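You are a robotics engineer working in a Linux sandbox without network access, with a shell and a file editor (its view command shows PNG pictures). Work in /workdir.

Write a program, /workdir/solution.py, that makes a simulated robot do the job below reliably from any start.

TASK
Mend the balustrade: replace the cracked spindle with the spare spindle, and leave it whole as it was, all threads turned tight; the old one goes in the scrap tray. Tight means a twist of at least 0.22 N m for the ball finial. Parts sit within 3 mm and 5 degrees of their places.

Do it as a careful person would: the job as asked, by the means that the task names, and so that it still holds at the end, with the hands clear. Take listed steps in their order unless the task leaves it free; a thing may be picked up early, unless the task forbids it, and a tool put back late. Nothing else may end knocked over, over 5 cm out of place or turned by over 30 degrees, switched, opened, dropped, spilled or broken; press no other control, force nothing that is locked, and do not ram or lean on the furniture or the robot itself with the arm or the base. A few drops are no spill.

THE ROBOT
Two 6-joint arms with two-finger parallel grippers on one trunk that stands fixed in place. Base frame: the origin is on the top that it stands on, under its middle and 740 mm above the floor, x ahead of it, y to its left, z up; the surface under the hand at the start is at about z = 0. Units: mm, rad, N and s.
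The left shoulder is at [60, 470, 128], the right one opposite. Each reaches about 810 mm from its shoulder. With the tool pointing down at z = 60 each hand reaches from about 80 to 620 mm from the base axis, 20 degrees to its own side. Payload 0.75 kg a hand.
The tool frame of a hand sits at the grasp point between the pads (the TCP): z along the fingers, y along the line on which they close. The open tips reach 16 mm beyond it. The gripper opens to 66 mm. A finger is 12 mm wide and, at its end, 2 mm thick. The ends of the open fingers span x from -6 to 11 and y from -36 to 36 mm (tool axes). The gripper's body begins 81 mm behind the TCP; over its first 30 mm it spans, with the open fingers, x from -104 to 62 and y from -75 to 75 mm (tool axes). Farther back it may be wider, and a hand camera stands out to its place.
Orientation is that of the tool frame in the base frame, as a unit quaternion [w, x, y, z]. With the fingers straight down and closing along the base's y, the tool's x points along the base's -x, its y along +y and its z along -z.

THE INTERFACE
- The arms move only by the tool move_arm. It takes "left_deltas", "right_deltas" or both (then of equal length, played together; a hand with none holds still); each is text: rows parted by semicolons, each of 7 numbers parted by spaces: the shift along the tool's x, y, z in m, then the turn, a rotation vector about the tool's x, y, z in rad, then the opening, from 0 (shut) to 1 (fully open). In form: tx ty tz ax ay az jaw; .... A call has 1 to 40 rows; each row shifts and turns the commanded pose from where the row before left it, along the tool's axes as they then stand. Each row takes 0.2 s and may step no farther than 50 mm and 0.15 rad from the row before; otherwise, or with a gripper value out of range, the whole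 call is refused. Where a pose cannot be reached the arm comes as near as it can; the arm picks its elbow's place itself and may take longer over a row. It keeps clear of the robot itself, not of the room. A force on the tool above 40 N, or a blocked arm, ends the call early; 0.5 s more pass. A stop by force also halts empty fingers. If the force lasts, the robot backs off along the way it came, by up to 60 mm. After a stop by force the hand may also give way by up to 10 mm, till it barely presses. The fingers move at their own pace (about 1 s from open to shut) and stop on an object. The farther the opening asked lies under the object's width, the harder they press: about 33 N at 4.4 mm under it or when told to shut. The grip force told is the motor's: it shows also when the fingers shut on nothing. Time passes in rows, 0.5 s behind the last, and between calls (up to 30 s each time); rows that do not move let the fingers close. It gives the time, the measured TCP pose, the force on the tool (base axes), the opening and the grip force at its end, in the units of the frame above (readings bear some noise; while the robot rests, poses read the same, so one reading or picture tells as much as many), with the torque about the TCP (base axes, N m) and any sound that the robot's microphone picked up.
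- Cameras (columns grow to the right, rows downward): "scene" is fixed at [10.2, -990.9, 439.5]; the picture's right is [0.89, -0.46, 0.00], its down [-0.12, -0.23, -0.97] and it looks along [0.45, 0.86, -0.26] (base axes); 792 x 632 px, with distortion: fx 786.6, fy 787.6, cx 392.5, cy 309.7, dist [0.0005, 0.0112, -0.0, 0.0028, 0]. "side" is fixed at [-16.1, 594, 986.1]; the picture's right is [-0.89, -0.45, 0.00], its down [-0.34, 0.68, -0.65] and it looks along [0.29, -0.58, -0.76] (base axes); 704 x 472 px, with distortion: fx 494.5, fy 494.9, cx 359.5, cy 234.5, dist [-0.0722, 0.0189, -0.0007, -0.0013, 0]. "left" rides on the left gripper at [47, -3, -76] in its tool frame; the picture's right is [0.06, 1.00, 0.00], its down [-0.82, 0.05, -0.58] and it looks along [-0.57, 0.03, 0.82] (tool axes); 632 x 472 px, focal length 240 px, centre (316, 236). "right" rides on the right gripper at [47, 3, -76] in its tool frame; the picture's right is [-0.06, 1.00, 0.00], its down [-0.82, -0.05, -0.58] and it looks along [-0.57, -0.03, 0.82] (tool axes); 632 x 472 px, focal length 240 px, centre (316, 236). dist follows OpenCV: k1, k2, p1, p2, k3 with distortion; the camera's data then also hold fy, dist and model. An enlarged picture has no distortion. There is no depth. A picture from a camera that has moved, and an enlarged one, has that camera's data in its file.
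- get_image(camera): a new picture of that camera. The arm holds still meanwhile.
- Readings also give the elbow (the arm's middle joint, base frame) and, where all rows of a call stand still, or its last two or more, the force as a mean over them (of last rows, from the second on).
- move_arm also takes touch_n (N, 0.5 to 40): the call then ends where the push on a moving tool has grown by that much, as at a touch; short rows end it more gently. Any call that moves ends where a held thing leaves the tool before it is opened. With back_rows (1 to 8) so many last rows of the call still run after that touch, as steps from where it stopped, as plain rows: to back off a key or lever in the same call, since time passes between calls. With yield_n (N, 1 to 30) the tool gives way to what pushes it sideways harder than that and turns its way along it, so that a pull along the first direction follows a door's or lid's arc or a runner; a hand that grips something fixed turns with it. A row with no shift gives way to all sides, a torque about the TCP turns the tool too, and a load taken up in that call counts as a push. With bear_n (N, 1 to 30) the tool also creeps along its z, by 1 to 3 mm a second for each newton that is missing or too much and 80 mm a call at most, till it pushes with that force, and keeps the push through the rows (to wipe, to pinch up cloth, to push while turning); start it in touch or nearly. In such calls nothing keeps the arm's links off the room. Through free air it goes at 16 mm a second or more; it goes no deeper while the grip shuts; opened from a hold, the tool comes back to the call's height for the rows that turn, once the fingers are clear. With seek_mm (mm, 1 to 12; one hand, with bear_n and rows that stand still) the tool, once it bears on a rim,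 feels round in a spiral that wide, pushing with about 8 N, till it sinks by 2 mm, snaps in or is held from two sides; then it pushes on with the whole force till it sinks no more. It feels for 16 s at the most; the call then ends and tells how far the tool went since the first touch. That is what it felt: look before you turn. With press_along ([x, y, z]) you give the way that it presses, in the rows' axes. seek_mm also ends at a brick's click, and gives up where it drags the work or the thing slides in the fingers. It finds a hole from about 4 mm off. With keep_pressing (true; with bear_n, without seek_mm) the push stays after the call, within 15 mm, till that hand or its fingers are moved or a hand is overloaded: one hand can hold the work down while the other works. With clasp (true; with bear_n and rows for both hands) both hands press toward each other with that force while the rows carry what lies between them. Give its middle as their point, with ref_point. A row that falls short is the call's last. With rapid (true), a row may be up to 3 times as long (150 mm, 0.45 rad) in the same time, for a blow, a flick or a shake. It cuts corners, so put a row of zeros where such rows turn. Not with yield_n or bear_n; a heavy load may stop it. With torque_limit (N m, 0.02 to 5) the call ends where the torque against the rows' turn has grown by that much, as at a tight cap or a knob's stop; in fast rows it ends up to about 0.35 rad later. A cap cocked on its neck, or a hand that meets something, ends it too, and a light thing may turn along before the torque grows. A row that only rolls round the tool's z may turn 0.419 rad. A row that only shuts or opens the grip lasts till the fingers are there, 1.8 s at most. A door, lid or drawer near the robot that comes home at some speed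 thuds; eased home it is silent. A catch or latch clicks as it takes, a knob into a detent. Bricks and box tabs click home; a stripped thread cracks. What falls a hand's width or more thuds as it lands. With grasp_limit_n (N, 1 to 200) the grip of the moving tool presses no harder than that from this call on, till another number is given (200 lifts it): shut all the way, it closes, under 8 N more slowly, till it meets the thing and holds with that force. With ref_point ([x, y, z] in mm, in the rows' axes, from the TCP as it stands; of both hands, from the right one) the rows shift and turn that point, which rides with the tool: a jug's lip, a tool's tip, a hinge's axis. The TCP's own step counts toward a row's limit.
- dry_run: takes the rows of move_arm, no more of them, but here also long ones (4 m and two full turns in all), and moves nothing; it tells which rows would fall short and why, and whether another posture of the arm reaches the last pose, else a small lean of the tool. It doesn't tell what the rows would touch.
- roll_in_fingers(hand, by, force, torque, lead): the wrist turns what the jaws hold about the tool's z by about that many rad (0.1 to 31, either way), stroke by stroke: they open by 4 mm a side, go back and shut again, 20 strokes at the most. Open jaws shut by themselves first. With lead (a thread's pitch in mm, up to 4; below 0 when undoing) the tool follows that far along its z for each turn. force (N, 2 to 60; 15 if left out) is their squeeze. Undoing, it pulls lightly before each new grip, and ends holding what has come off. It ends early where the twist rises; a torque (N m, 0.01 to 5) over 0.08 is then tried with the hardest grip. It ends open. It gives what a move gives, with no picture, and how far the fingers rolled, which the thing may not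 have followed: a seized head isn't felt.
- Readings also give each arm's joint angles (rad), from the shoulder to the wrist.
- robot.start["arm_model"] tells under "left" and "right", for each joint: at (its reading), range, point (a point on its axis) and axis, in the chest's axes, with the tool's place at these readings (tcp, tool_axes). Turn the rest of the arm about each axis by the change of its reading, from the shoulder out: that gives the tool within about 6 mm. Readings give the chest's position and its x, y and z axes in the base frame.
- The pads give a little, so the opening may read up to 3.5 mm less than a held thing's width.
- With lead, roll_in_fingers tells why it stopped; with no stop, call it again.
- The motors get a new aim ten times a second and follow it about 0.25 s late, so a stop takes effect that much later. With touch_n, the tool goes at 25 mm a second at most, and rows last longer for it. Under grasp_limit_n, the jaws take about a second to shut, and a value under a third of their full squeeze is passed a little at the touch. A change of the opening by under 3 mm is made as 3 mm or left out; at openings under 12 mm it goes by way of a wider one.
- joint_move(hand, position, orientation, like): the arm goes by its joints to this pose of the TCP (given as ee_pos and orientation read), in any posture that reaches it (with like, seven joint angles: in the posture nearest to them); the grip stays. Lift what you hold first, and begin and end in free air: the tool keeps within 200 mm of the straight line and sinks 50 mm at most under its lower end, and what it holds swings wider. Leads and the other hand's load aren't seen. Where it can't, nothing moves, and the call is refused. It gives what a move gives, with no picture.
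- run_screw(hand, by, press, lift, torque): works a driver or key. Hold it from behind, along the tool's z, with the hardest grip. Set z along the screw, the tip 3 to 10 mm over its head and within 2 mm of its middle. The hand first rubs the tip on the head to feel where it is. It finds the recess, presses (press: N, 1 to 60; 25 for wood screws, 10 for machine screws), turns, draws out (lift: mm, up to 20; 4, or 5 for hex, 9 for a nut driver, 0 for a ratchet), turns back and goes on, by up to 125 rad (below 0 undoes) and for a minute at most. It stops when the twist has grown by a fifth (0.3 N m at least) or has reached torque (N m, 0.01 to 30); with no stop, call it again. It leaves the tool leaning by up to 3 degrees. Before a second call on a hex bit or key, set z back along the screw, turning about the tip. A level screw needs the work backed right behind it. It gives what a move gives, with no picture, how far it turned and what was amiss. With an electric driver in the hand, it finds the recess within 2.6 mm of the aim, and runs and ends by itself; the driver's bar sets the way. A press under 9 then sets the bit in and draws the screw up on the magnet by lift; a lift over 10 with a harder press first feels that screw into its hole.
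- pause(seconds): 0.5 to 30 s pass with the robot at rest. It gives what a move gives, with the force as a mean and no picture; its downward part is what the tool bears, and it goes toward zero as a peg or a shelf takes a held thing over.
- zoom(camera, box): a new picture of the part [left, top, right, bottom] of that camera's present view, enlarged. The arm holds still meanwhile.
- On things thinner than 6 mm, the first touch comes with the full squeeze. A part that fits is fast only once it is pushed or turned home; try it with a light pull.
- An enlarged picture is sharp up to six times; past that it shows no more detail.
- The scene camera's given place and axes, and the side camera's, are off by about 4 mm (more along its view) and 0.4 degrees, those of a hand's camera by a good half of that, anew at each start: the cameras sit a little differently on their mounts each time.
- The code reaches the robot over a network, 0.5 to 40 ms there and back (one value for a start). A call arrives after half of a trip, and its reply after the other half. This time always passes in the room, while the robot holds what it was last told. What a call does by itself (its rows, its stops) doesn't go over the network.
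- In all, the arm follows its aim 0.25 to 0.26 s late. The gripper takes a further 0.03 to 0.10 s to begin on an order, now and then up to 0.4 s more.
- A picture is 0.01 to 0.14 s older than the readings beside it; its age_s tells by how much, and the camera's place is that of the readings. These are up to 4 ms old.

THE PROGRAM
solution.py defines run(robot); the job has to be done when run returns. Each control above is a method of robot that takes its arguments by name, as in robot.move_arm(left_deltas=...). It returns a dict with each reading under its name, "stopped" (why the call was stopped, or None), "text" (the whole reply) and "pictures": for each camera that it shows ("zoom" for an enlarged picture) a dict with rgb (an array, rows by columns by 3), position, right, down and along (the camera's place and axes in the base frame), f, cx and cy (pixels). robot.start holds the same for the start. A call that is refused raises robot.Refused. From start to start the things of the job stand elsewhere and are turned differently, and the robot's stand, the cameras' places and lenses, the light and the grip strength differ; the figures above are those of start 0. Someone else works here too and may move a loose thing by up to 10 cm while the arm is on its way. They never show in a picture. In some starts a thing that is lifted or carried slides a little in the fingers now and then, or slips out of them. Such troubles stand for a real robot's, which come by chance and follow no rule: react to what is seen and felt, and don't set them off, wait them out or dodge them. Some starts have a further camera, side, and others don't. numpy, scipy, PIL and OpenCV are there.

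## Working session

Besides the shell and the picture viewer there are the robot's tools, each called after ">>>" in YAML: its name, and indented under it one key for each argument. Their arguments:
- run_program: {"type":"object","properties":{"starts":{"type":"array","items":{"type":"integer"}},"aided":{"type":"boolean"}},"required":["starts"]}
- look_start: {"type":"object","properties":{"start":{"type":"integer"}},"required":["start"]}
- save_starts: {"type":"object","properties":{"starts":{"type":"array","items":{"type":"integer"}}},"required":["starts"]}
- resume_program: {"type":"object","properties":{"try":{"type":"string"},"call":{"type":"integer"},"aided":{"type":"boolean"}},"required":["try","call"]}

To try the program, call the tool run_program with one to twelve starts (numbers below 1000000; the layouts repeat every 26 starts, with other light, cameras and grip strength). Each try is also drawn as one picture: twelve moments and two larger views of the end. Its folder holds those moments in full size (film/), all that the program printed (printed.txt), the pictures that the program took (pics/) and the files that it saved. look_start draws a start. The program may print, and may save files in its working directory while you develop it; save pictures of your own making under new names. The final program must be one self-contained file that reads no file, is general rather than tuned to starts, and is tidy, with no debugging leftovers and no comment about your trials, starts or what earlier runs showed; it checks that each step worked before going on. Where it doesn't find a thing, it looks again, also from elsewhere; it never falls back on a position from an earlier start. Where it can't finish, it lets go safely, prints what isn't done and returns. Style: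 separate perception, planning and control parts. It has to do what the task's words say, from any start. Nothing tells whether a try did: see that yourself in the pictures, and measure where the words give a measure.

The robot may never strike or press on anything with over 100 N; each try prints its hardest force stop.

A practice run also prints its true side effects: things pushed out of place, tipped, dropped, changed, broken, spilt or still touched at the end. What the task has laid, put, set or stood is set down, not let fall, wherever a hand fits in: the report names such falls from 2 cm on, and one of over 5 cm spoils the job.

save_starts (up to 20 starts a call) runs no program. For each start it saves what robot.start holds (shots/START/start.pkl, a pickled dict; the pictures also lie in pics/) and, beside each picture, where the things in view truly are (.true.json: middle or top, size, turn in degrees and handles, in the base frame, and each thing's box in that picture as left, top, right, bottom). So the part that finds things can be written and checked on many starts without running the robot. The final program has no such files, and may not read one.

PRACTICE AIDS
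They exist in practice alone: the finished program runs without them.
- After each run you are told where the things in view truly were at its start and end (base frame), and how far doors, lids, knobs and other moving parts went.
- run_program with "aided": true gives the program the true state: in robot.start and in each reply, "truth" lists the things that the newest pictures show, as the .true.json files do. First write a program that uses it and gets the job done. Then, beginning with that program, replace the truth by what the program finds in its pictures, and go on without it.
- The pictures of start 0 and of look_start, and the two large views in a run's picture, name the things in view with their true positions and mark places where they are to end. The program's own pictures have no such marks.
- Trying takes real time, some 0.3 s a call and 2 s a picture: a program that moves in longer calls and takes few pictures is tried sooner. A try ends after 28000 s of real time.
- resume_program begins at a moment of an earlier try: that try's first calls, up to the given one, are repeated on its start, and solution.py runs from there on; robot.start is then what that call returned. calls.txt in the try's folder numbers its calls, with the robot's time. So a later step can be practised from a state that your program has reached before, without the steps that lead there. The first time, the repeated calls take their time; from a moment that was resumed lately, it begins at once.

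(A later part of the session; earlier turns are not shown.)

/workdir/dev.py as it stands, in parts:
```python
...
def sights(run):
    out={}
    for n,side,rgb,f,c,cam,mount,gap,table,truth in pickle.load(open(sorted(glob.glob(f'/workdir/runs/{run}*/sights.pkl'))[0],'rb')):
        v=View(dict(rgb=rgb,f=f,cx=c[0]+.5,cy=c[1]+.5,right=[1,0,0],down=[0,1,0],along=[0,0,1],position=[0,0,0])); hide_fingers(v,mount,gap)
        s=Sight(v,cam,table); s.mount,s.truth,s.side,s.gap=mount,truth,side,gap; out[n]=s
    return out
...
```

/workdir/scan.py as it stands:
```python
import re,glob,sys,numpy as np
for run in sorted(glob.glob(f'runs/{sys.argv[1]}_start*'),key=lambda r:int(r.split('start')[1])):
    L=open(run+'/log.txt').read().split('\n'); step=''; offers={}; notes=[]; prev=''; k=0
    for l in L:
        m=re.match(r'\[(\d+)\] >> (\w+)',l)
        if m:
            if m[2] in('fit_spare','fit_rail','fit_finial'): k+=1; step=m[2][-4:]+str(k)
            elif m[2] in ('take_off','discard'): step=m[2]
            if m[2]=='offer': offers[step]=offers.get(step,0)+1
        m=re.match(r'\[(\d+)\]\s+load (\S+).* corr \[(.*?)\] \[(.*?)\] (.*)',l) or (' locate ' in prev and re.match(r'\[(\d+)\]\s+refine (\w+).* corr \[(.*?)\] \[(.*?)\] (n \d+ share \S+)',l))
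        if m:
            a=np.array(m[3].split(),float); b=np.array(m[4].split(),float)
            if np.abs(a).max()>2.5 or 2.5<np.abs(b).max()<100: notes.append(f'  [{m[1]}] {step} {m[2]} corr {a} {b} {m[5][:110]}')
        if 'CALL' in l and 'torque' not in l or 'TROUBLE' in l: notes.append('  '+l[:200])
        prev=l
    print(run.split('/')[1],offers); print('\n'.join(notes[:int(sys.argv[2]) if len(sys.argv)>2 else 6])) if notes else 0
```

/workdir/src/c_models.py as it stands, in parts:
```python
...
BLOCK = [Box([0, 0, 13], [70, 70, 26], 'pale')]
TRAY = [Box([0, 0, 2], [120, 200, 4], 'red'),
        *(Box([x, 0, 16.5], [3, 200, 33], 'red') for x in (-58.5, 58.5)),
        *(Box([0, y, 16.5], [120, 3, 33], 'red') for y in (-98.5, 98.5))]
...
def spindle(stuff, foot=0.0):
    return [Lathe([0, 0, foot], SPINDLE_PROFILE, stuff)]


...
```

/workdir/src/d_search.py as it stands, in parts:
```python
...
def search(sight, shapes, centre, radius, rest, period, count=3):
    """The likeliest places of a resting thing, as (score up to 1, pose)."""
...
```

>>> run_program:
  starts: [39,42,51,32,33,36,38,41,43,44,45,46]
  aided: true

```text
start 39: the program ran to its end; ended at 1280 s after 668 calls; force stops 0; side effects: none; picture: runs/015_start39/film.png
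truly, at the start (base frame, mm): spindle middle [135.0, -13.0, 71.0], turned -90.0 degrees; spindle middle [135.0, -71.0, 71.0], turned -90.0 degrees; spare spindle middle [9.0, -256.0, 75.0], turned -102.0 degrees; spindle middle [135.0, -187.0, 71.0], turned -90.0 degrees; top rail middle [135.0, -100.0, 130.0], turned -90.0 degrees; ball finial middle [135.0, 45.0, 159.0], turned -90.0 degrees; ball finial middle [135.0, -245.0, 159.0], turned -90.0 degrees; cracked spindle middle [135.0, -129.0, 71.0], turned -90.0 degrees; gallery scrap top [135.0, 245.0, 4.0], turned -90.0 degrees; leaflet middle [392.0, -386.0, 133.0], turned -106.0 degrees; drilled block middle [9.0, -256.0, 13.0], turned -102.0 degrees; scrap tray middle [135.0, 245.0, 18.0], turned -90.0 degrees
truly, at the end (base frame, mm): spindle middle [135.0, -13.0, 71.0], turned -90.0 degrees; spindle middle [135.0, -71.0, 71.0], turned -90.0 degrees; spare spindle middle [135.0, -129.0, 71.0], turned -114.0 degrees; spindle middle [135.0, -187.0, 71.0], turned -90.0 degrees; top rail middle [135.0, -101.0, 130.0], turned -90.0 degrees; ball finial middle [135.0, 45.0, 160.0], turned 84.0 degrees; ball finial middle [135.0, -245.0, 160.0], turned 76.0 degrees; cracked spindle middle [135.0, 266.0, 14.0], turned 177.0 degrees; gallery scrap top [135.0, 247.0, 4.0], turned -90.0 degrees; leaflet middle [392.0, -386.0, 133.0], turned -106.0 degrees; scrap tray middle [135.0, 247.0, 18.0], turned -90.0 degrees; drilled block middle [9.0, -256.0, 13.0], turned -102.0 degrees

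start 42: the program ran to its end; ended at 628 s after 350 calls; force stops 0; side effects: none; picture: runs/015_start42/film.png
truly, at the start (base frame, mm): spindle middle [135.0, -13.0, 71.0], turned -90.0 degrees; spindle middle [135.0, -71.0, 71.0], turned -90.0 degrees; spare spindle middle [-4.0, -308.0, 75.0], turned -98.0 degrees; spindle middle [135.0, -187.0, 71.0], turned -90.0 degrees; top rail middle [135.0, -100.0, 130.0], turned -90.0 degrees; ball finial middle [135.0, 45.0, 159.0], turned -90.0 degrees; ball finial middle [135.0, -245.0, 159.0], turned -90.0 degrees; cracked spindle middle [135.0, -129.0, 71.0], turned -90.0 degrees; gallery scrap top [135.0, 245.0, 4.0], turned -90.0 degrees; leaflet middle [405.0, -336.0, 133.0], turned -89.0 degrees; scrap tray middle [135.0, 245.0, 18.0], turned -90.0 degrees; drilled block middle [-4.0, -308.0, 13.0], turned -98.0 degrees
truly, at the end (base frame, mm): spindle middle [135.0, -13.0, 71.0], turned -90.0 degrees; spindle middle [135.0, -71.0, 71.0], turned -90.0 degrees; spare spindle middle [-4.0, -308.0, 75.0], turned -98.0 degrees; spindle middle [135.0, -187.0, 71.0], turned -90.0 degrees; top rail middle [277.0, -28.0, 8.0], turned -90.0 degrees; ball finial middle [-2.0, 222.0, 22.0], turned -13.0 degrees; ball finial middle [-52.0, -208.0, 22.0], turned 28.0 degrees; cracked spindle middle [135.0, -129.0, 71.0], turned -90.0 degrees; gallery scrap top [135.0, 245.0, 4.0], turned -90.0 degrees; leaflet middle [405.0, -336.0, 133.0], turned -89.0 degrees; scrap tray middle [135.0, 245.0, 18.0], turned -90.0 degrees; drilled block middle [-4.0, -308.0, 13.0], turned -98.0 degrees
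Not done: tell the cracked spindle, as the cracked spindle could not be told from the others.
Not done: the later steps, so the balustrade is not mended.

start 51: the program ran to its end; ended at 639 s after 355 calls; force stops 0; side effects: none; picture: runs/015_start51/film.png
truly, at the start (base frame, mm): spindle middle [135.0, -13.0, 71.0], turned -90.0 degrees; spindle middle [135.0, -71.0, 71.0], turned -90.0 degrees; spare spindle middle [209.0, -430.0, 75.0], turned -103.0 degrees; spindle middle [135.0, -187.0, 71.0], turned -90.0 degrees; top rail middle [135.0, -100.0, 130.0], turned -90.0 degrees; ball finial middle [135.0, 45.0, 159.0], turned -90.0 degrees; ball finial middle [135.0, -245.0, 159.0], turned -90.0 degrees; cracked spindle middle [135.0, -129.0, 71.0], turned -90.0 degrees; gallery scrap top [135.0, 245.0, 4.0], turned -90.0 degrees; leaflet middle [458.0, -339.0, 133.0], turned -72.0 degrees; drilled block middle [209.0, -430.0, 13.0], turned -103.0 degrees; scrap tray middle [135.0, 245.0, 18.0], turned -90.0 degrees
truly, at the end (base frame, mm): spindle middle [135.0, -13.0, 71.0], turned -90.0 degrees; spindle middle [135.0, -71.0, 71.0], turned -90.0 degrees; spare spindle middle [209.0, -430.0, 75.0], turned -103.0 degrees; spindle middle [135.0, -187.0, 71.0], turned -90.0 degrees; top rail middle [-51.0, -227.0, 8.0], turned -130.0 degrees; ball finial middle [279.0, 111.0, 22.0], turned -15.0 degrees; ball finial middle [289.0, -58.0, 22.0], turned 27.0 degrees; cracked spindle middle [135.0, -129.0, 71.0], turned -90.0 degrees; gallery scrap top [135.0, 245.0, 4.0], turned -90.0 degrees; drilled block middle [209.0, -430.0, 13.0], turned -103.0 degrees; leaflet middle [458.0, -339.0, 133.0], turned -72.0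 degrees; scrap tray middle [135.0, 245.0, 18.0], turned -90.0 degrees
Not done: tell the cracked spindle, as the cracked spindle could not be told from the others.
Not done: the later steps, so the balustrade is not mended.

start 32: the program ran to its end; ended at 1310 s after 708 calls; force stops 0; side effects: none; picture: runs/015_start32/film.png
truly, at the start (base frame, mm): spindle middle [235.0, 37.0, 71.0], turned -90.0 degrees; spindle middle [235.0, -21.0, 71.0], turned -90.0 degrees; spare spindle middle [319.0, -319.0, 75.0], turned -86.0 degrees; spindle middle [235.0, -137.0, 71.0], turned -90.0 degrees; top rail middle [235.0, -50.0, 130.0], turned -90.0 degrees; ball finial middle [235.0, 95.0, 159.0], turned -90.0 degrees; ball finial middle [235.0, -195.0, 159.0], turned -90.0 degrees; cracked spindle middle [235.0, -79.0, 71.0], turned -90.0 degrees; gallery scrap top [235.0, 295.0, 4.0], turned -90.0 degrees; drilled block middle [319.0, -319.0, 13.0], turned -86.0 degrees; scrap tray middle [235.0, 295.0, 18.0], turned -90.0 degrees; leaflet middle [551.0, -441.0, 133.0], turned -75.0 degrees
truly, at the end (base frame, mm): spindle middle [235.0, 37.0, 71.0], turned -90.0 degrees; spindle middle [235.0, -21.0, 71.0], turned -90.0 degrees; spare spindle middle [235.0, -79.0, 71.0], turned -27.0 degrees; spindle middle [235.0, -137.0, 71.0], turned -90.0 degrees; top rail middle [235.0, -50.0, 130.0], turned -90.0 degrees; ball finial middle [235.0, 95.0, 160.0], turned -142.0 degrees; ball finial middle [235.0, -195.0, 160.0], turned 168.0 degrees; cracked spindle middle [234.0, 276.0, 14.0], turned -3.0 degrees; gallery scrap top [235.0, 295.0, 4.0], turned -90.0 degrees; scrap tray middle [235.0, 295.0, 18.0], turned -90.0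 degrees; drilled block middle [318.0, -319.0, 13.0], turned -86.0 degrees; leaflet middle [551.0, -441.0, 133.0], turned -75.0 degrees

start 33: the program ran to its end; ended at 1275 s after 690 calls; force stops 0; side effects: none; picture: runs/015_start33/film.png
truly, at the start (base frame, mm): spindle middle [285.0, -13.0, 71.0], turned -90.0 degrees; spindle middle [285.0, -71.0, 71.0], turned -90.0 degrees; spare spindle middle [285.0, -386.0, 75.0], turned -116.0 degrees; spindle middle [285.0, -187.0, 71.0], turned -90.0 degrees; top rail middle [285.0, -100.0, 130.0], turned -90.0 degrees; ball finial middle [285.0, 45.0, 159.0], turned -90.0 degrees; ball finial middle [285.0, -245.0, 159.0], turned -90.0 degrees; cracked spindle middle [285.0, -129.0, 71.0], turned -90.0 degrees; gallery scrap top [285.0, 245.0, 4.0], turned -90.0 degrees; drilled block middle [285.0, -386.0, 13.0], turned -116.0 degrees; leaflet middle [531.0, -394.0, 133.0], turned -83.0 degrees; scrap tray middle [285.0, 245.0, 18.0], turned -90.0 degrees
truly, at the end (base frame, mm): spindle middle [285.0, -13.0, 71.0], turned -90.0 degrees; spindle middle [285.0, -71.0, 71.0], turned -90.0 degrees; spare spindle middle [285.0, -129.0, 71.0], turned -45.0 degrees; spindle middle [285.0, -187.0, 71.0], turned -90.0 degrees; top rail middle [285.0, -100.0, 130.0], turned -90.0 degrees; ball finial middle [285.0, 45.0, 159.0], turned 77.0 degrees; ball finial middle [285.0, -245.0, 160.0], turned 180.0 degrees; cracked spindle middle [285.0, 249.0, 14.0], turned -3.0 degrees; gallery scrap top [285.0, 245.0, 4.0], turned -90.0 degrees; drilled block middle [285.0, -386.0, 13.0], turned -116.0 degrees; scrap tray middle [285.0, 245.0, 18.0], turned -90.0 degrees; leaflet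 middle [531.0, -394.0, 133.0], turned -83.0 degrees

start 36: the program ran to its end; ended at 1249 s after 664 calls; force stops 0; side effects: none; picture: runs/015_start36/film.png
truly, at the start (base frame, mm): spindle middle [285.0, 37.0, 71.0], turned -90.0 degrees; spindle middle [285.0, -21.0, 71.0], turned -90.0 degrees; spare spindle middle [231.0, -372.0, 75.0], turned -64.0 degrees; spindle middle [285.0, -137.0, 71.0], turned -90.0 degrees; top rail middle [285.0, -50.0, 130.0], turned -90.0 degrees; ball finial middle [285.0, 95.0, 159.0], turned -90.0 degrees; ball finial middle [285.0, -195.0, 159.0], turned -90.0 degrees; cracked spindle middle [285.0, -79.0, 71.0], turned -90.0 degrees; gallery scrap top [285.0, 295.0, 4.0], turned -90.0 degrees; scrap tray middle [285.0, 295.0, 18.0], turned -90.0 degrees; drilled block middle [231.0, -372.0, 13.0], turned -64.0 degrees
truly, at the end (base frame, mm): spindle middle [285.0, 37.0, 71.0], turned -90.0 degrees; spindle middle [285.0, -21.0, 71.0], turned -90.0 degrees; spare spindle middle [285.0, -79.0, 71.0], turned -5.0 degrees; spindle middle [285.0, -137.0, 71.0], turned -90.0 degrees; top rail middle [284.0, -50.0, 130.0], turned -90.0 degrees; ball finial middle [285.0, 95.0, 159.0], turned 103.0 degrees; ball finial middle [285.0, -195.0, 159.0], turned 134.0 degrees; cracked spindle middle [283.0, 300.0, 14.0], turned -3.0 degrees; gallery scrap top [285.0, 295.0, 4.0], turned -90.0 degrees; drilled block middle [231.0, -372.0, 13.0], turned -64.0 degrees; scrap tray middle [285.0, 295.0, 18.0], turned -90.0 degrees; leaflet middle [594.0, -440.0, 133.0], turned -99.0 degrees

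start 38: the program ran to its end; ended at 1265 s after 657 calls; force stops 0; side effects: none; picture: runs/015_start38/film.png
truly, at the start (base frame, mm): spindle middle [285.0, 37.0, 71.0], turned -90.0 degrees; spindle middle [285.0, -21.0, 71.0], turned -90.0 degrees; spare spindle middle [278.0, -359.0, 75.0], turned -57.0 degrees; spindle middle [285.0, -137.0, 71.0], turned -90.0 degrees; top rail middle [285.0, -50.0, 130.0], turned -90.0 degrees; ball finial middle [285.0, 95.0, 159.0], turned -90.0 degrees; ball finial middle [285.0, -195.0, 159.0], turned -90.0 degrees; cracked spindle middle [285.0, -79.0, 71.0], turned -90.0 degrees; gallery scrap top [285.0, 295.0, 4.0], turned -90.0 degrees; drilled block middle [278.0, -359.0, 13.0], turned -57.0 degrees; scrap tray middle [285.0, 295.0, 18.0], turned -90.0 degrees
truly, at the end (base frame, mm): spindle middle [285.0, 37.0, 71.0], turned -90.0 degrees; spindle middle [285.0, -21.0, 71.0], turned -90.0 degrees; spare spindle middle [285.0, -79.0, 71.0], turned 6.0 degrees; spindle middle [285.0, -137.0, 71.0], turned -90.0 degrees; top rail middle [285.0, -50.0, 130.0], turned -90.0 degrees; ball finial middle [285.0, 95.0, 160.0], turned 96.0 degrees; ball finial middle [285.0, -195.0, 160.0], turned 138.0 degrees; cracked spindle middle [283.0, 299.0, 14.0], turned -3.0 degrees; gallery scrap top [285.0, 295.0, 4.0], turned -90.0 degrees; drilled block middle [278.0, -359.0, 13.0], turned -57.0 degrees; scrap tray middle [285.0, 295.0, 18.0], turned -90.0 degrees

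start 41: the program ran to its end; ended at 1247 s after 674 calls; force stops 0; side effects: none; picture: runs/015_start41/film.png
truly, at the start (base frame, mm): spindle middle [235.0, -13.0, 71.0], turned -90.0 degrees; spindle middle [235.0, -71.0, 71.0], turned -90.0 degrees; spare spindle middle [308.0, -361.0, 75.0], turned -80.0 degrees; spindle middle [235.0, -187.0, 71.0], turned -90.0 degrees; top rail middle [235.0, -100.0, 130.0], turned -90.0 degrees; ball finial middle [235.0, 45.0, 159.0], turned -90.0 degrees; ball finial middle [235.0, -245.0, 159.0], turned -90.0 degrees; cracked spindle middle [235.0, -129.0, 71.0], turned -90.0 degrees; gallery scrap top [235.0, 245.0, 4.0], turned -90.0 degrees; drilled block middle [308.0, -361.0, 13.0], turned -80.0 degrees; scrap tray middle [235.0, 245.0, 18.0], turned -90.0 degrees; leaflet middle [588.0, -470.0, 133.0], turned -82.0 degrees
truly, at the end (base frame, mm): spindle middle [235.0, -13.0, 71.0], turned -90.0 degrees; spindle middle [235.0, -71.0, 71.0], turned -90.0 degrees; spare spindle middle [236.0, -129.0, 71.0], turned -13.0 degrees; spindle middle [235.0, -187.0, 71.0], turned -90.0 degrees; top rail middle [235.0, -99.0, 130.0], turned -90.0 degrees; ball finial middle [235.0, 45.0, 160.0], turned 122.0 degrees; ball finial middle [235.0, -245.0, 160.0], turned 86.0 degrees; cracked spindle middle [235.0, 246.0, 14.0], turned -3.0 degrees; gallery scrap top [235.0, 244.0, 4.0], turned -90.0 degrees; drilled block middle [308.0, -361.0, 13.0], turned -80.0 degrees; scrap tray middle [235.0, 244.0, 18.0], turned -90.0 degrees; leaflet middle [588.0, -470.0, 133.0], turned -82.0 degrees

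start 43: the program did not end by itself; ended at 94 s after 45 calls; force stops 0; side effects: none; picture: runs/015_start43/film.png
truly, at the start (base frame, mm): spindle middle [285.0, 37.0, 71.0], turned -90.0 degrees; spindle middle [285.0, -21.0, 71.0], turned -90.0 degrees; spare spindle middle [231.0, -323.0, 75.0], turned -122.0 degrees; spindle middle [285.0, -137.0, 71.0], turned -90.0 degrees; top rail middle [285.0, -50.0, 130.0], turned -90.0 degrees; ball finial middle [285.0, 95.0, 159.0], turned -90.0 degrees; ball finial middle [285.0, -195.0, 159.0], turned -90.0 degrees; cracked spindle middle [285.0, -79.0, 71.0], turned -90.0 degrees; gallery scrap top [285.0, 295.0, 4.0], turned -90.0 degrees; drilled block middle [231.0, -323.0, 13.0], turned -122.0 degrees; scrap tray middle [285.0, 295.0, 18.0], turned -90.0 degrees; leaflet middle [581.0, -441.0, 133.0], turned -83.0 degrees
truly, at the end (base frame, mm): spindle middle [285.0, 37.0, 71.0], turned -90.0 degrees; spindle middle [285.0, -21.0, 71.0], turned -90.0 degrees; spare spindle middle [231.0, -323.0, 75.0], turned -122.0 degrees; spindle middle [285.0, -137.0, 71.0], turned -90.0 degrees; top rail middle [285.0, -50.0, 130.0], turned -90.0 degrees; ball finial middle [285.0, 95.0, 159.0], turned -90.0 degrees; ball finial middle [285.0, -195.0, 159.0], turned -90.0 degrees; cracked spindle middle [285.0, -79.0, 71.0], turned -90.0 degrees; gallery scrap top [285.0, 295.0, 4.0], turned -90.0 degrees; scrap tray middle [285.0, 295.0, 18.0], turned -90.0 degrees; drilled block middle [231.0, -323.0, 13.0], turned -122.0 degrees; leaflet middle [581.0, -441.0, 133.0], turned -83.0 degrees

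start 44: the program ran to its end; ended at 1247 s after 671 calls; force stops 0; side effects: none; picture: runs/015_start44/film.png
truly, at the start (base frame, mm): spindle middle [285.0, 37.0, 71.0], turned -90.0 degrees; spindle middle [285.0, -21.0, 71.0], turned -90.0 degrees; spare spindle middle [249.0, -361.0, 75.0], turned -75.0 degrees; spindle middle [285.0, -137.0, 71.0], turned -90.0 degrees; top rail middle [285.0, -50.0, 130.0], turned -90.0 degrees; ball finial middle [285.0, 95.0, 159.0], turned -90.0 degrees; ball finial middle [285.0, -195.0, 159.0], turned -90.0 degrees; cracked spindle middle [285.0, -79.0, 71.0], turned -90.0 degrees; gallery scrap top [285.0, 295.0, 4.0], turned -90.0 degrees; drilled block middle [249.0, -361.0, 13.0], turned -75.0 degrees; scrap tray middle [285.0, 295.0, 18.0], turned -90.0 degrees; leaflet middle [629.0, -261.0, 133.0], turned -110.0 degrees
truly, at the end (base frame, mm): spindle middle [285.0, 37.0, 71.0], turned -90.0 degrees; spindle middle [285.0, -21.0, 71.0], turned -90.0 degrees; spare spindle middle [285.0, -79.0, 71.0], turned -15.0 degrees; spindle middle [285.0, -137.0, 71.0], turned -90.0 degrees; top rail middle [285.0, -50.0, 130.0], turned -90.0 degrees; ball finial middle [285.0, 95.0, 159.0], turned 95.0 degrees; ball finial middle [285.0, -195.0, 160.0], turned 89.0 degrees; cracked spindle middle [284.0, 296.0, 14.0], turned -3.0 degrees; gallery scrap top [285.0, 295.0, 4.0], turned -90.0 degrees; drilled block middle [248.0, -361.0, 13.0], turned -75.0 degrees; scrap tray middle [285.0, 295.0, 18.0], turned -90.0 degrees

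start 45: the program ran to its end; ended at 1279 s after 670 calls; force stops 0; side effects: none; picture: runs/015_start45/film.png
truly, at the start (base frame, mm): spindle middle [285.0, 37.0, 71.0], turned -90.0 degrees; spindle middle [285.0, -21.0, 71.0], turned -90.0 degrees; spare spindle middle [189.0, -319.0, 75.0], turned -111.0 degrees; spindle middle [285.0, -137.0, 71.0], turned -90.0 degrees; top rail middle [285.0, -50.0, 130.0], turned -90.0 degrees; ball finial middle [285.0, 95.0, 159.0], turned -90.0 degrees; ball finial middle [285.0, -195.0, 159.0], turned -90.0 degrees; cracked spindle middle [285.0, -79.0, 71.0], turned -90.0 degrees; gallery scrap top [285.0, 295.0, 4.0], turned -90.0 degrees; drilled block middle [189.0, -319.0, 13.0], turned -111.0 degrees; scrap tray middle [285.0, 295.0, 18.0], turned -90.0 degrees
truly, at the end (base frame, mm): spindle middle [285.0, 37.0, 71.0], turned -90.0 degrees; spindle middle [285.0, -21.0, 71.0], turned -90.0 degrees; spare spindle middle [285.0, -79.0, 71.0], turned -73.0 degrees; spindle middle [285.0, -137.0, 71.0], turned -90.0 degrees; top rail middle [286.0, -49.0, 130.0], turned -90.0 degrees; ball finial middle [285.0, 95.0, 159.0], turned 132.0 degrees; ball finial middle [285.0, -195.0, 159.0], turned -69.0 degrees; cracked spindle middle [283.0, 295.0, 14.0], turned -3.0 degrees; gallery scrap top [285.0, 295.0, 4.0], turned -90.0 degrees; drilled block middle [189.0, -319.0, 13.0], turned -111.0 degrees; scrap tray middle [285.0, 295.0, 18.0], turned -90.0 degrees; leaflet middle [529.0, -449.0, 133.0], turned -82.0 degrees

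start 46: the program ran to its end; ended at 1237 s after 669 calls; force stops 0; side effects: none; picture: runs/015_start46/film.png
truly, at the start (base frame, mm): spindle middle [285.0, 37.0, 71.0], turned -90.0 degrees; spindle middle [285.0, -21.0, 71.0], turned -90.0 degrees; spare spindle middle [383.0, -378.0, 75.0], turned -123.0 degrees; spindle middle [285.0, -137.0, 71.0], turned -90.0 degrees; top rail middle [285.0, -50.0, 130.0], turned -90.0 degrees; ball finial middle [285.0, 95.0, 159.0], turned -90.0 degrees; ball finial middle [285.0, -195.0, 159.0], turned -90.0 degrees; cracked spindle middle [285.0, -79.0, 71.0], turned -90.0 degrees; gallery scrap top [285.0, 295.0, 4.0], turned -90.0 degrees; scrap tray middle [285.0, 295.0, 18.0], turned -90.0 degrees; drilled block middle [383.0, -378.0, 13.0], turned -123.0 degrees
truly, at the end (base frame, mm): spindle middle [285.0, 37.0, 71.0], turned -90.0 degrees; spindle middle [285.0, -21.0, 71.0], turned -90.0 degrees; spare spindle middle [285.0, -79.0, 71.0], turned -46.0 degrees; spindle middle [285.0, -137.0, 71.0], turned -90.0 degrees; top rail middle [285.0, -50.0, 130.0], turned -90.0 degrees; ball finial middle [285.0, 95.0, 159.0], turned 91.0 degrees; ball finial middle [285.0, -195.0, 160.0], turned 139.0 degrees; cracked spindle middle [284.0, 302.0, 14.0], turned -3.0 degrees; gallery scrap top [285.0, 295.0, 4.0], turned -90.0 degrees; scrap tray middle [285.0, 295.0, 18.0], turned -90.0 degrees; drilled block middle [383.0, -378.0, 13.0], turned -123.0 degrees
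```

```bash
cd /workdir; cat runs/015_start43/printed.txt | tail -5; tail -8 runs/015_start43/log.txt | cut -c1-220; tail -3 runs/015_start43/calls.txt; for k in 42 51; do awk '/>> tell_cracked/{p=1} p' runs/015_start$k/log.txt | grep -v -E "refine|search" | head -16 | cut -c1-170; done; grep -h greyness runs/01[345]_start*/log.txt | awk '{printf "%s ", $3; if (NR%4==0) printf "| "}' | cut -c1-1500
```

```text
[45]   search pale ['0.63 [ -57.2 -275.6    0. ] 52', '0.30 [ -36.4 -254.8    0. ] 45', '0.25 [  15.6 -171.6    0. ] 0']
[45]   search pale ['0.71 [ -57.2 -275.6    0. ] 60', '0.29 [ -78.  -254.8    0. ] 52', '0.29 [  26.  -171.6    0. ] 82']
[45]   search pale ['0.66 [ -57.2 -275.6    0. ] 60', '0.33 [ -78.  -254.8    0. ] 52', '0.28 [  26.  -171.6    0. ] 7']
[45]   search pale ['0.70 [ -57.2 -275.6    0. ] 52', '0.27 [ -36.4 -254.8    0. ] 45', '0.25 [ -78.  -254.8    0. ] 52']
[45]   search pale ['0.79 [ -57.2 -275.6    0. ] 60', '0.31 [ -36.4 -254.8    0. ] 45', '0.22 [-161.2   26.     0. ] 0']
[45]   search pale ['0.71 [ -57.2 -275.6    0. ] 60', '0.29 [ -36.4 -254.8    0. ] 52', '0.26 [ -78.  -254.8    0. ] 52']
[45]   search pale ['0.63 [ -57.2 -275.6    0. ] 60', '0.29 [ -36.4 -254.8    0. ] 60', '0.22 [514.8  46.8   0. ] 45']
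[45]   search pale ['0.22 [-130.  -26.    0.] 75', '0.21 [150.8 -26.    0. ] 15', '0.18 [  15.6 -182.     0. ] 0']
43 92.6 s move_arm
44 93.8 s move_arm
45 93.8 s get_image
[274] >> tell_cracked
[274]   route right [145  74 119] [ 20  60 220] -> [ 19.7  60.  220. ] face 89.0 tilt 0.0 room 32 30
[278]   locate [ 19.4  58.1 223. ] face 89.3 tilt 0.9 corr [0.  0.4 0. ] [ 0.2 -0.  -0. ] n 131 share 0.98
[278]   greyness 0.00
[278]   greyness 0.00
[278]   greyness -1.72
[278]   greyness -1.86
[278]   route right [ 19  58 223] [ 60  60 220] -> [ 59.7  60.  220. ] face 73.5 tilt 0.0 room 1500 48
[281]   locate [ 58.7  60.1 220.6] face 73.6 tilt 0.3 corr [-0.1  0.5 -0.1] [ 0.2 -0.  -0.1] n 105 share 0.95
[281]   greyness 0.00
[281]   greyness 0.00
[281]   greyness -1.46
[281]   greyness -1.83
[281]   route right [ 59  60 221] [-20  60 260] -> [-20.3  60.  260. ] face 94.3 tilt 0.0 room 1500 25
[284]   locate [-19.6  60.3 257.9] face 94.0 tilt 0.1 corr [ 0.1  0.1 -0.2] [ 0.1  0.  -0.1] n 120 share 0.98
[284]   greyness 0.00
[278] >> tell_cracked
[278]   route right [-188 -128  260] [ 20  60 260] -> [ 19.8  60.  220. ] face 87.7 tilt 0.0 room 105 43
[284]   locate [ 19.8  59.8 221.5] face 87.9 tilt 0.4 corr [0.2 0.5 0.1] [ 0.2 -0.1  0.1] n 134 share 0.99
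[284]   greyness 0.00
[284]   greyness 0.00
[284]   greyness -1.63
[284]   greyness -1.83
[284]   route right [ 20  59 221] [ 60  60 220] -> [ 59.8  60.  220. ] face 72.3 tilt 0.0 room 1500 51
[287]   locate [ 59.8  61.5 220.3] face 72.3 tilt 0.3 corr [-0.1  0.5 -0.3] [ 0.3 -0.1 -0. ] n 104 share 0.93
[287]   greyness 0.00
[287]   greyness 0.00
[287]   greyness -1.27
[287]   greyness -1.79
[287]   route right [ 60  61 221] [-20  60 260] -> [-20.2  60.  260. ] face 93.0 tilt 0.0 room 1500 35
[290]   locate [-20.2  59.2 258.7] face 92.8 tilt 0.4 corr [ 0.3  0.  -0.3] [ 0.  -0.1  0.1] n 120 share 0.98
[290]   greyness 0.00
0.00 1.79 -1.64 -1.73 | -1.81 1.51 -1.72 -1.57 | 0.00 0.00 -1.79 -1.86 | 0.00 0.00 -1.35 -1.85 | -1.53 1.35 -1.87 -1.86 | 0.00 1.73 -1.70 -1.79 | -1.86 1.37 -1.80 -1.71 | -1.68 1.75 -1.45 -0.90 | -1.84 1.46 -1.75 -1.63 | -1.85 1.46 -1.81 -1.71 | 0.00 0.00 -1.79 -1.85 | 0.00 0.00 -1.57 -1.81 | -0.71 1.47 -1.82 -1.86 | 0.00 0.00 -1.72 -1.82 | 0.00 0.00 -1.20 -1.76 | -1.24 1.54 -1.81 -1.82 | -1.58 1.82 -1.17 -0.73 | 0.00 1.73 -1.54 -1.69 | -1.82 1.71 -1.73 -1.58 | -1.18 1.78 -0.77 -0.22 | 0.00 0.00 -1.78 -1.85 | 0.00 0.00 -1.29 -1.84 | 0.00 0.88 -1.78 -1.84 | 0.00 1.28 -0.54 -1.05 | 0.00 0.00 -1.72 -1.86 | 0.00 0.00 -1.46 -1.83 | 0.00 0.56 -1.75 -1.83 | 0.00 0.00 -0.93 -1.81 | 0.00 0.00 -1.69 -1.84 | 0.00 0.00 -1.37 -1.83 | 0.00 0.58 -1.68 -1.81 | 0.00 0.00 -0.93 -1.70 | 0.00 0.00 -1.76 -1.87 | 0.00 0.00 -1.59 -1.82 | 0.00 0.56 -1.76 -1.82 | 0.00 0.00 -1.05 -1.60 | 0.00 0.00 -1.79 -1.85 | 0.00 0.00 -1.38 -1.80 | 0.00 0.75 -1.69 -1.80 | 0.00 0.00 -0.86 -1.72 | 0.00 0.00 -1.72 -1.87 | 0.00 0.00 -1.46 -1.83 | 0.00 0.48 -1.74 -1.84 | 0.00 0.00 -0.72 -1.77 | -1.68 1.74 -1.39 -1.02 | -1.67 1.76 -1.41 -0.93 | -1.78 1.67 -1.67 -1.53 | 0.00 0.00 -1.63 -1.83 | 0.00 0.00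 -1.27 -1.79 | 0.00 0.67 -1.67 -1.74 | 0.00 0.00 -1.05 -1.82 | 0.00 0.00 -1.71 -1.84 | 0.00 0.00 -1.29 -1.79 | 0.00 0.61 -1.69 -1.77 | 0.00 0.00 -0.77 -1.87 | 0.00 0.00 -1.68 -1.81 | 0.00 0.00 -1.33 -1.81 | 0.00 0.58 -1.59 -1.72 | 0.00 0.00 -0.93 -1.83 | 0.00 0.00 -1.68 -1.84 | 0.00 0.00 -1.26 -1.81 | 0.00 0.66 -1.70 -1.79 
```

```bash
cd /workdir && sed -i "s/if np.abs(a).max()>2.5 or np.abs(b).max()>2.5:/if np.abs(a).max()>2.5 or 2.5<np.abs(b).max()<100:/" scan.py; python3 scan.py 015 4 | cut -c1-200; free -g | head -2; nproc
```

```text
015_start32 {'pare1': 1, 'rail2': 1, 'nial4': 1, 'nial5': 1}
  [440] TROUBLE in reach_for the finial is not where it was
  [440] TROUBLE in pick_up the finial is not where it was
  [440] TROUBLE in fit_finial the finial is not where it was
  [606] nial5 dark corr [2.1 0.7 3.2] [ 0. -0. -0.] n 55 share 0.87
015_start33 {'pare1': 2, 'rail2': 2, 'nial3': 1, 'nial4': 1}
  [227] take_off finial corr [0.3 0.1 2.8] [  0.4   0.2 108.6] mid [  -0.6 -145.4  199.3] ball finial [  -2. -145.  198.] yaw 120.0 tilt 0
  [347] pare1 pale corr [2.7 0.3 0. ] [ 0.4 -1.  -0. ] n 27 share 0.87
  [347] pare1 spare corr [-2.7 -0.7 -0. ] [-0.  -1.1 -0. ] mid [   1.2 -284.6  109.2] spare spindle [   0. -285.  109.] yaw -116.0 tilt 1
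  [471] nial3 dark corr [-0.3  0.6  3.6] [-0. -0.  0.] n 60 share 0.95
015_start36 {'pare1': 1, 'rail2': 1, 'nial3': 1, 'nial4': 1}
015_start38 {'pare1': 1, 'rail3': 1, 'nial4': 1, 'nial5': 1}
  [222] take_off finial corr [ 1.3  0.3 -3. ] [-1.000e-01  1.000e-01  1.126e+02] mid [   1.8 -145.2  197.3] ball finial [   0. -145.  196.] yaw 116.0 tilt 1
  [371] TROUBLE in reach_for the rail is not where it was
  [371] TROUBLE in pick_up the rail is not where it was
  [371] TROUBLE in fit_rail the rail is not where it was
015_start39 {'pare1': 1, 'rail2': 1, 'nial3': 1, 'nial4': 1}
  [353] pare1 spare corr [-2.6  0.2 -0.1] [ 0.1 -1.2 -0. ] mid [-126.4 -153.2  109.7] spare spindle [-126. -155.  110.] yaw -102.0 tilt 0
  [452] nial3 dark corr [0.2 0.1 2.6] [-0. -0. -0.] n 66 share 0.99
  [452] nial3 finial corr [ 0.1 -0.2 -2.6] [ 0.  0. -0.] mid [-226.9  -96.1   49.9] ball finial [-226.  -97.   48.] yaw -11.0 tilt 1
  [566] nial4 dark corr [-0.1 -1.2  2.7] [-0.  0. -0.] n 68 share 0.99
015_start41 {'pare1': 1, 'rail2': 1, 'nial3': 1, 'nial4': 1}
  [259] take_off wood corr [-0.6 -1.1 -0.1] [-5.4  0.2 -0.4] n 226 share 0.93
  [259] take_off rail corr [1.1 0.6 0.1] [-0.2  5.4  0.3] mid [ -0.6   0.5 170. ] top rail [ -1.   1. 170.] yaw -90.0 tilt 6
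015_start42 {}
  [287] TROUBLE in tell_cracked the cracked spindle could not be told from the others
  [301] TROUBLE in tell_cracked the cracked spindle could not be told from the others
  [317] TROUBLE in tell_cracked the cracked spindle could not be told from the others
  [331] TROUBLE in tell_cracked the cracked spindle could not be told from the others
015_start43 {}
015_start44 {'pare1': 1, 'rail2': 1, 'nial3': 1, 'nial4': 1}
  [443] nial3 dark corr [-0.8  1.   2.7] [ 0. -0.  0.] n 39 share 0.62
  [443] nial3 finial corr [-0.6  1.1 -2.7] [-0.  0. -0.] mid [  91.9 -266.2   50.7] ball finial [  92. -267.   51.] yaw -11.0 tilt 7
015_start45 {'pare1': 1, 'rail2': 1, 'nial3': 1, 'nial4': 1}
  [231] take_off finial corr [ 0.1  0.1 -3.4] [-1.000e-01  1.000e-01  1.101e+02] mid [   0.2 -145.5  198.4] ball finial [  -1. -146.  197.] yaw 112.0 tilt 0
  [311] discard grey corr [-0.3 -2.6  0.4] [-0.6 -0.3  0. ] n 73 share 0.95
  [566] nial4 dark corr [ 0.2 -2.2  2.8] [-0. -0.  0.] n 53 share 0.78
  [566] nial4 finial corr [-2.2 -0.3 -2.8] [-0.  0.  0.] mid [-145.1  199.7   50.3] ball finial [-145.  199.   49.] yaw -12.0 tilt 2
015_start46 {'pare1': 1, 'rail2': 1, 'nial3': 1, 'nial4': 1}
  [220] take_off finial corr [ 0.9  0.3 -2.9] [ -0.2   0.8 107.3] mid [   0.6 -144.5  199.8] ball finial [  -1. -145.  199.] yaw 123.0 tilt 1
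  [347] pare1 spare corr [-2.6  0.3 -0.1] [ 0.5 -0.9  0. ] mid [  99.1 -327.6  109.2] spare spindle [  98. -328.  109.] yaw -123.0 tilt 1
015_start51 {}
  [293] TROUBLE in tell_cracked the cracked spindle could not be told from the others
  [307] TROUBLE in tell_cracked the cracked spindle could not be told from the others
  [322] TROUBLE in tell_cracked the cracked spindle could not be told from the others
  [337] TROUBLE in tell_cracked the cracked spindle could not be told from the others
               total        used        free      shared  buff/cache   available
Mem:               3           0           3           0           0           3
2
```

```bash
cd /workdir && dmesg 2>/dev/null | tail -3; cat /sys/fs/cgroup/memory.events 2>/dev/null; ls -la runs/015_start43 | head -20; sed -n '/^class View/,/^def tones/p' src/b_edges.py | head -62; cat > t3.py <<'EOF'
exec(open('dev.py').read())
import resource
S=sights('015_start44'); s=list(S.values())[0]
for shapes,per in ((TRAY,np.pi),(BLOCK+spindle('pale',26),np.pi/2)):
    t=time.time(); r=search(s,shapes,np.zeros(3),520,np.eye(4),per); print(time.time()-t,[round(x[0],2) for x in r],resource.getrusage(0).ru_maxrss/1e3)
EOF
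python3 t3.py
```

```text
total 2592
drwxr-xr-x  4 agent agent    4096 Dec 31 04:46 .
drwxr-xr-x 52 agent agent    4096 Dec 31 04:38 ..
-rw-r--r--  1 agent agent     853 Jan  1  1970 calls.txt
drwxr-xr-x  2 agent agent    4096 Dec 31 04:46 film
-rw-r--r--  1 agent agent 1386402 Jan  1  1970 film.png
-rw-r--r--  1 agent agent    8594 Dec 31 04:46 log.txt
-rw-r--r--  1 agent agent  221877 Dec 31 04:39 o032_look.jpg
-rw-r--r--  1 agent agent  213657 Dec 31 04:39 o035_look.jpg
-rw-r--r--  1 agent agent  236793 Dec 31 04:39 o042_look.jpg
-rw-r--r--  1 agent agent  224320 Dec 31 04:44 o045_fit_red.jpg
-rw-r--r--  1 agent agent  223413 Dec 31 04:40 o045_look.jpg
drwxr-xr-x  2 agent agent    4096 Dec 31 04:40 pics
-rw-r--r--  1 agent agent       0 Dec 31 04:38 printed.txt
-rw-r--r--  1 agent agent  100242 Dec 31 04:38 solution.py
class View:
    """A picture, free of distortion, with its pinhole model."""

    def __init__(self, picture):
        rgb = np.ascontiguousarray(picture['rgb'], np.uint8)
        self.f, self.centre = float(picture['f']), np.array([picture['cx'], picture['cy']]) - 0.5
        if picture.get('dist') is not None:
            lens = np.array([[self.f, 0, self.centre[0]], [0, picture.get('fy', self.f), self.centre[1]], [0, 0, 1]])
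            ideal = lens.copy()
            ideal[1, 1] = self.f
            rgb = cv2.undistort(rgb, lens, np.asarray(picture['dist'], float), None, ideal)
        self.rgb = rgb.astype(np.float32)
        self.size = np.array(rgb.shape[1::-1])
        axes = np.c_[picture['right'], picture['down'], picture['along']]
        self.told = frame(picture['position'], Rotation.from_matrix(axes).as_matrix())
        self.blind = np.zeros(rgb.shape[:2], np.uint8)

    def project(self, camera, points):
        local = apply(inverse(camera), points)
        return self.centre + self.f * local[..., :2] / np.maximum(local[..., 2:], 1.0)

    def rays(self, camera, pixels):
        flat = (np.atleast_2d(pixels) - self.centre) / self.f
        return unit(np.c_[flat, np.ones(len(flat))]) @ camera[:3, :3].T

    def on_level(self, camera, pixels, height):
        """Where the rays of these pixels meet a level plane."""
        rays = self.rays(camera, pixels)
        return camera[:3, 3] + rays * ((height - camera[2, 3]) / np.minimum(rays[:, 2:], -0.05))

    def sees(self, pixels, margin=3):
        inside = np.all((pixels >= margin) & (pixels <= self.size - 1 - margin), axis=-1)
        spot = np.clip(np.round(pixels), 0, self.size - 1).astype(int)
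        return inside & (self.blind[spot[..., 1], spot[..., 0]] == 0)

    def colours(self, pixels):
        flat = np.asarray(pixels, np.float32).reshape(len(pixels), -1, 2)
        found = cv2.remap(self.rgb, flat, None, cv2.INTER_LINEAR, borderMode=cv2.BORDER_REPLICATE)
        return found.reshape(np.shape(pixels)[:-1] + (3,))

    def silhouette(self, camera, bodies):
        mask = np.zeros_like(self.blind)
        for body in bodies:
            for shape in body.shapes:
                points = apply(body.pose, shape.hull())
                if np.all((points - camera[:3, 3]) @ camera[:3, 2] > 10):
                    corners = np.round(self.project(camera, points)).astype(np.int32)
                    cv2.fillConvexPoly(mask, cv2.convexHull(corners), 1)
        return mask


def tones(rgb):
2.697514533996582 [np.float64(0.19), np.float64(0.17), np.float64(0.17)] 370.26
1.7859995365142822 [np.float64(0.67), np.float64(0.23), np.float64(0.23)] 410.42
```

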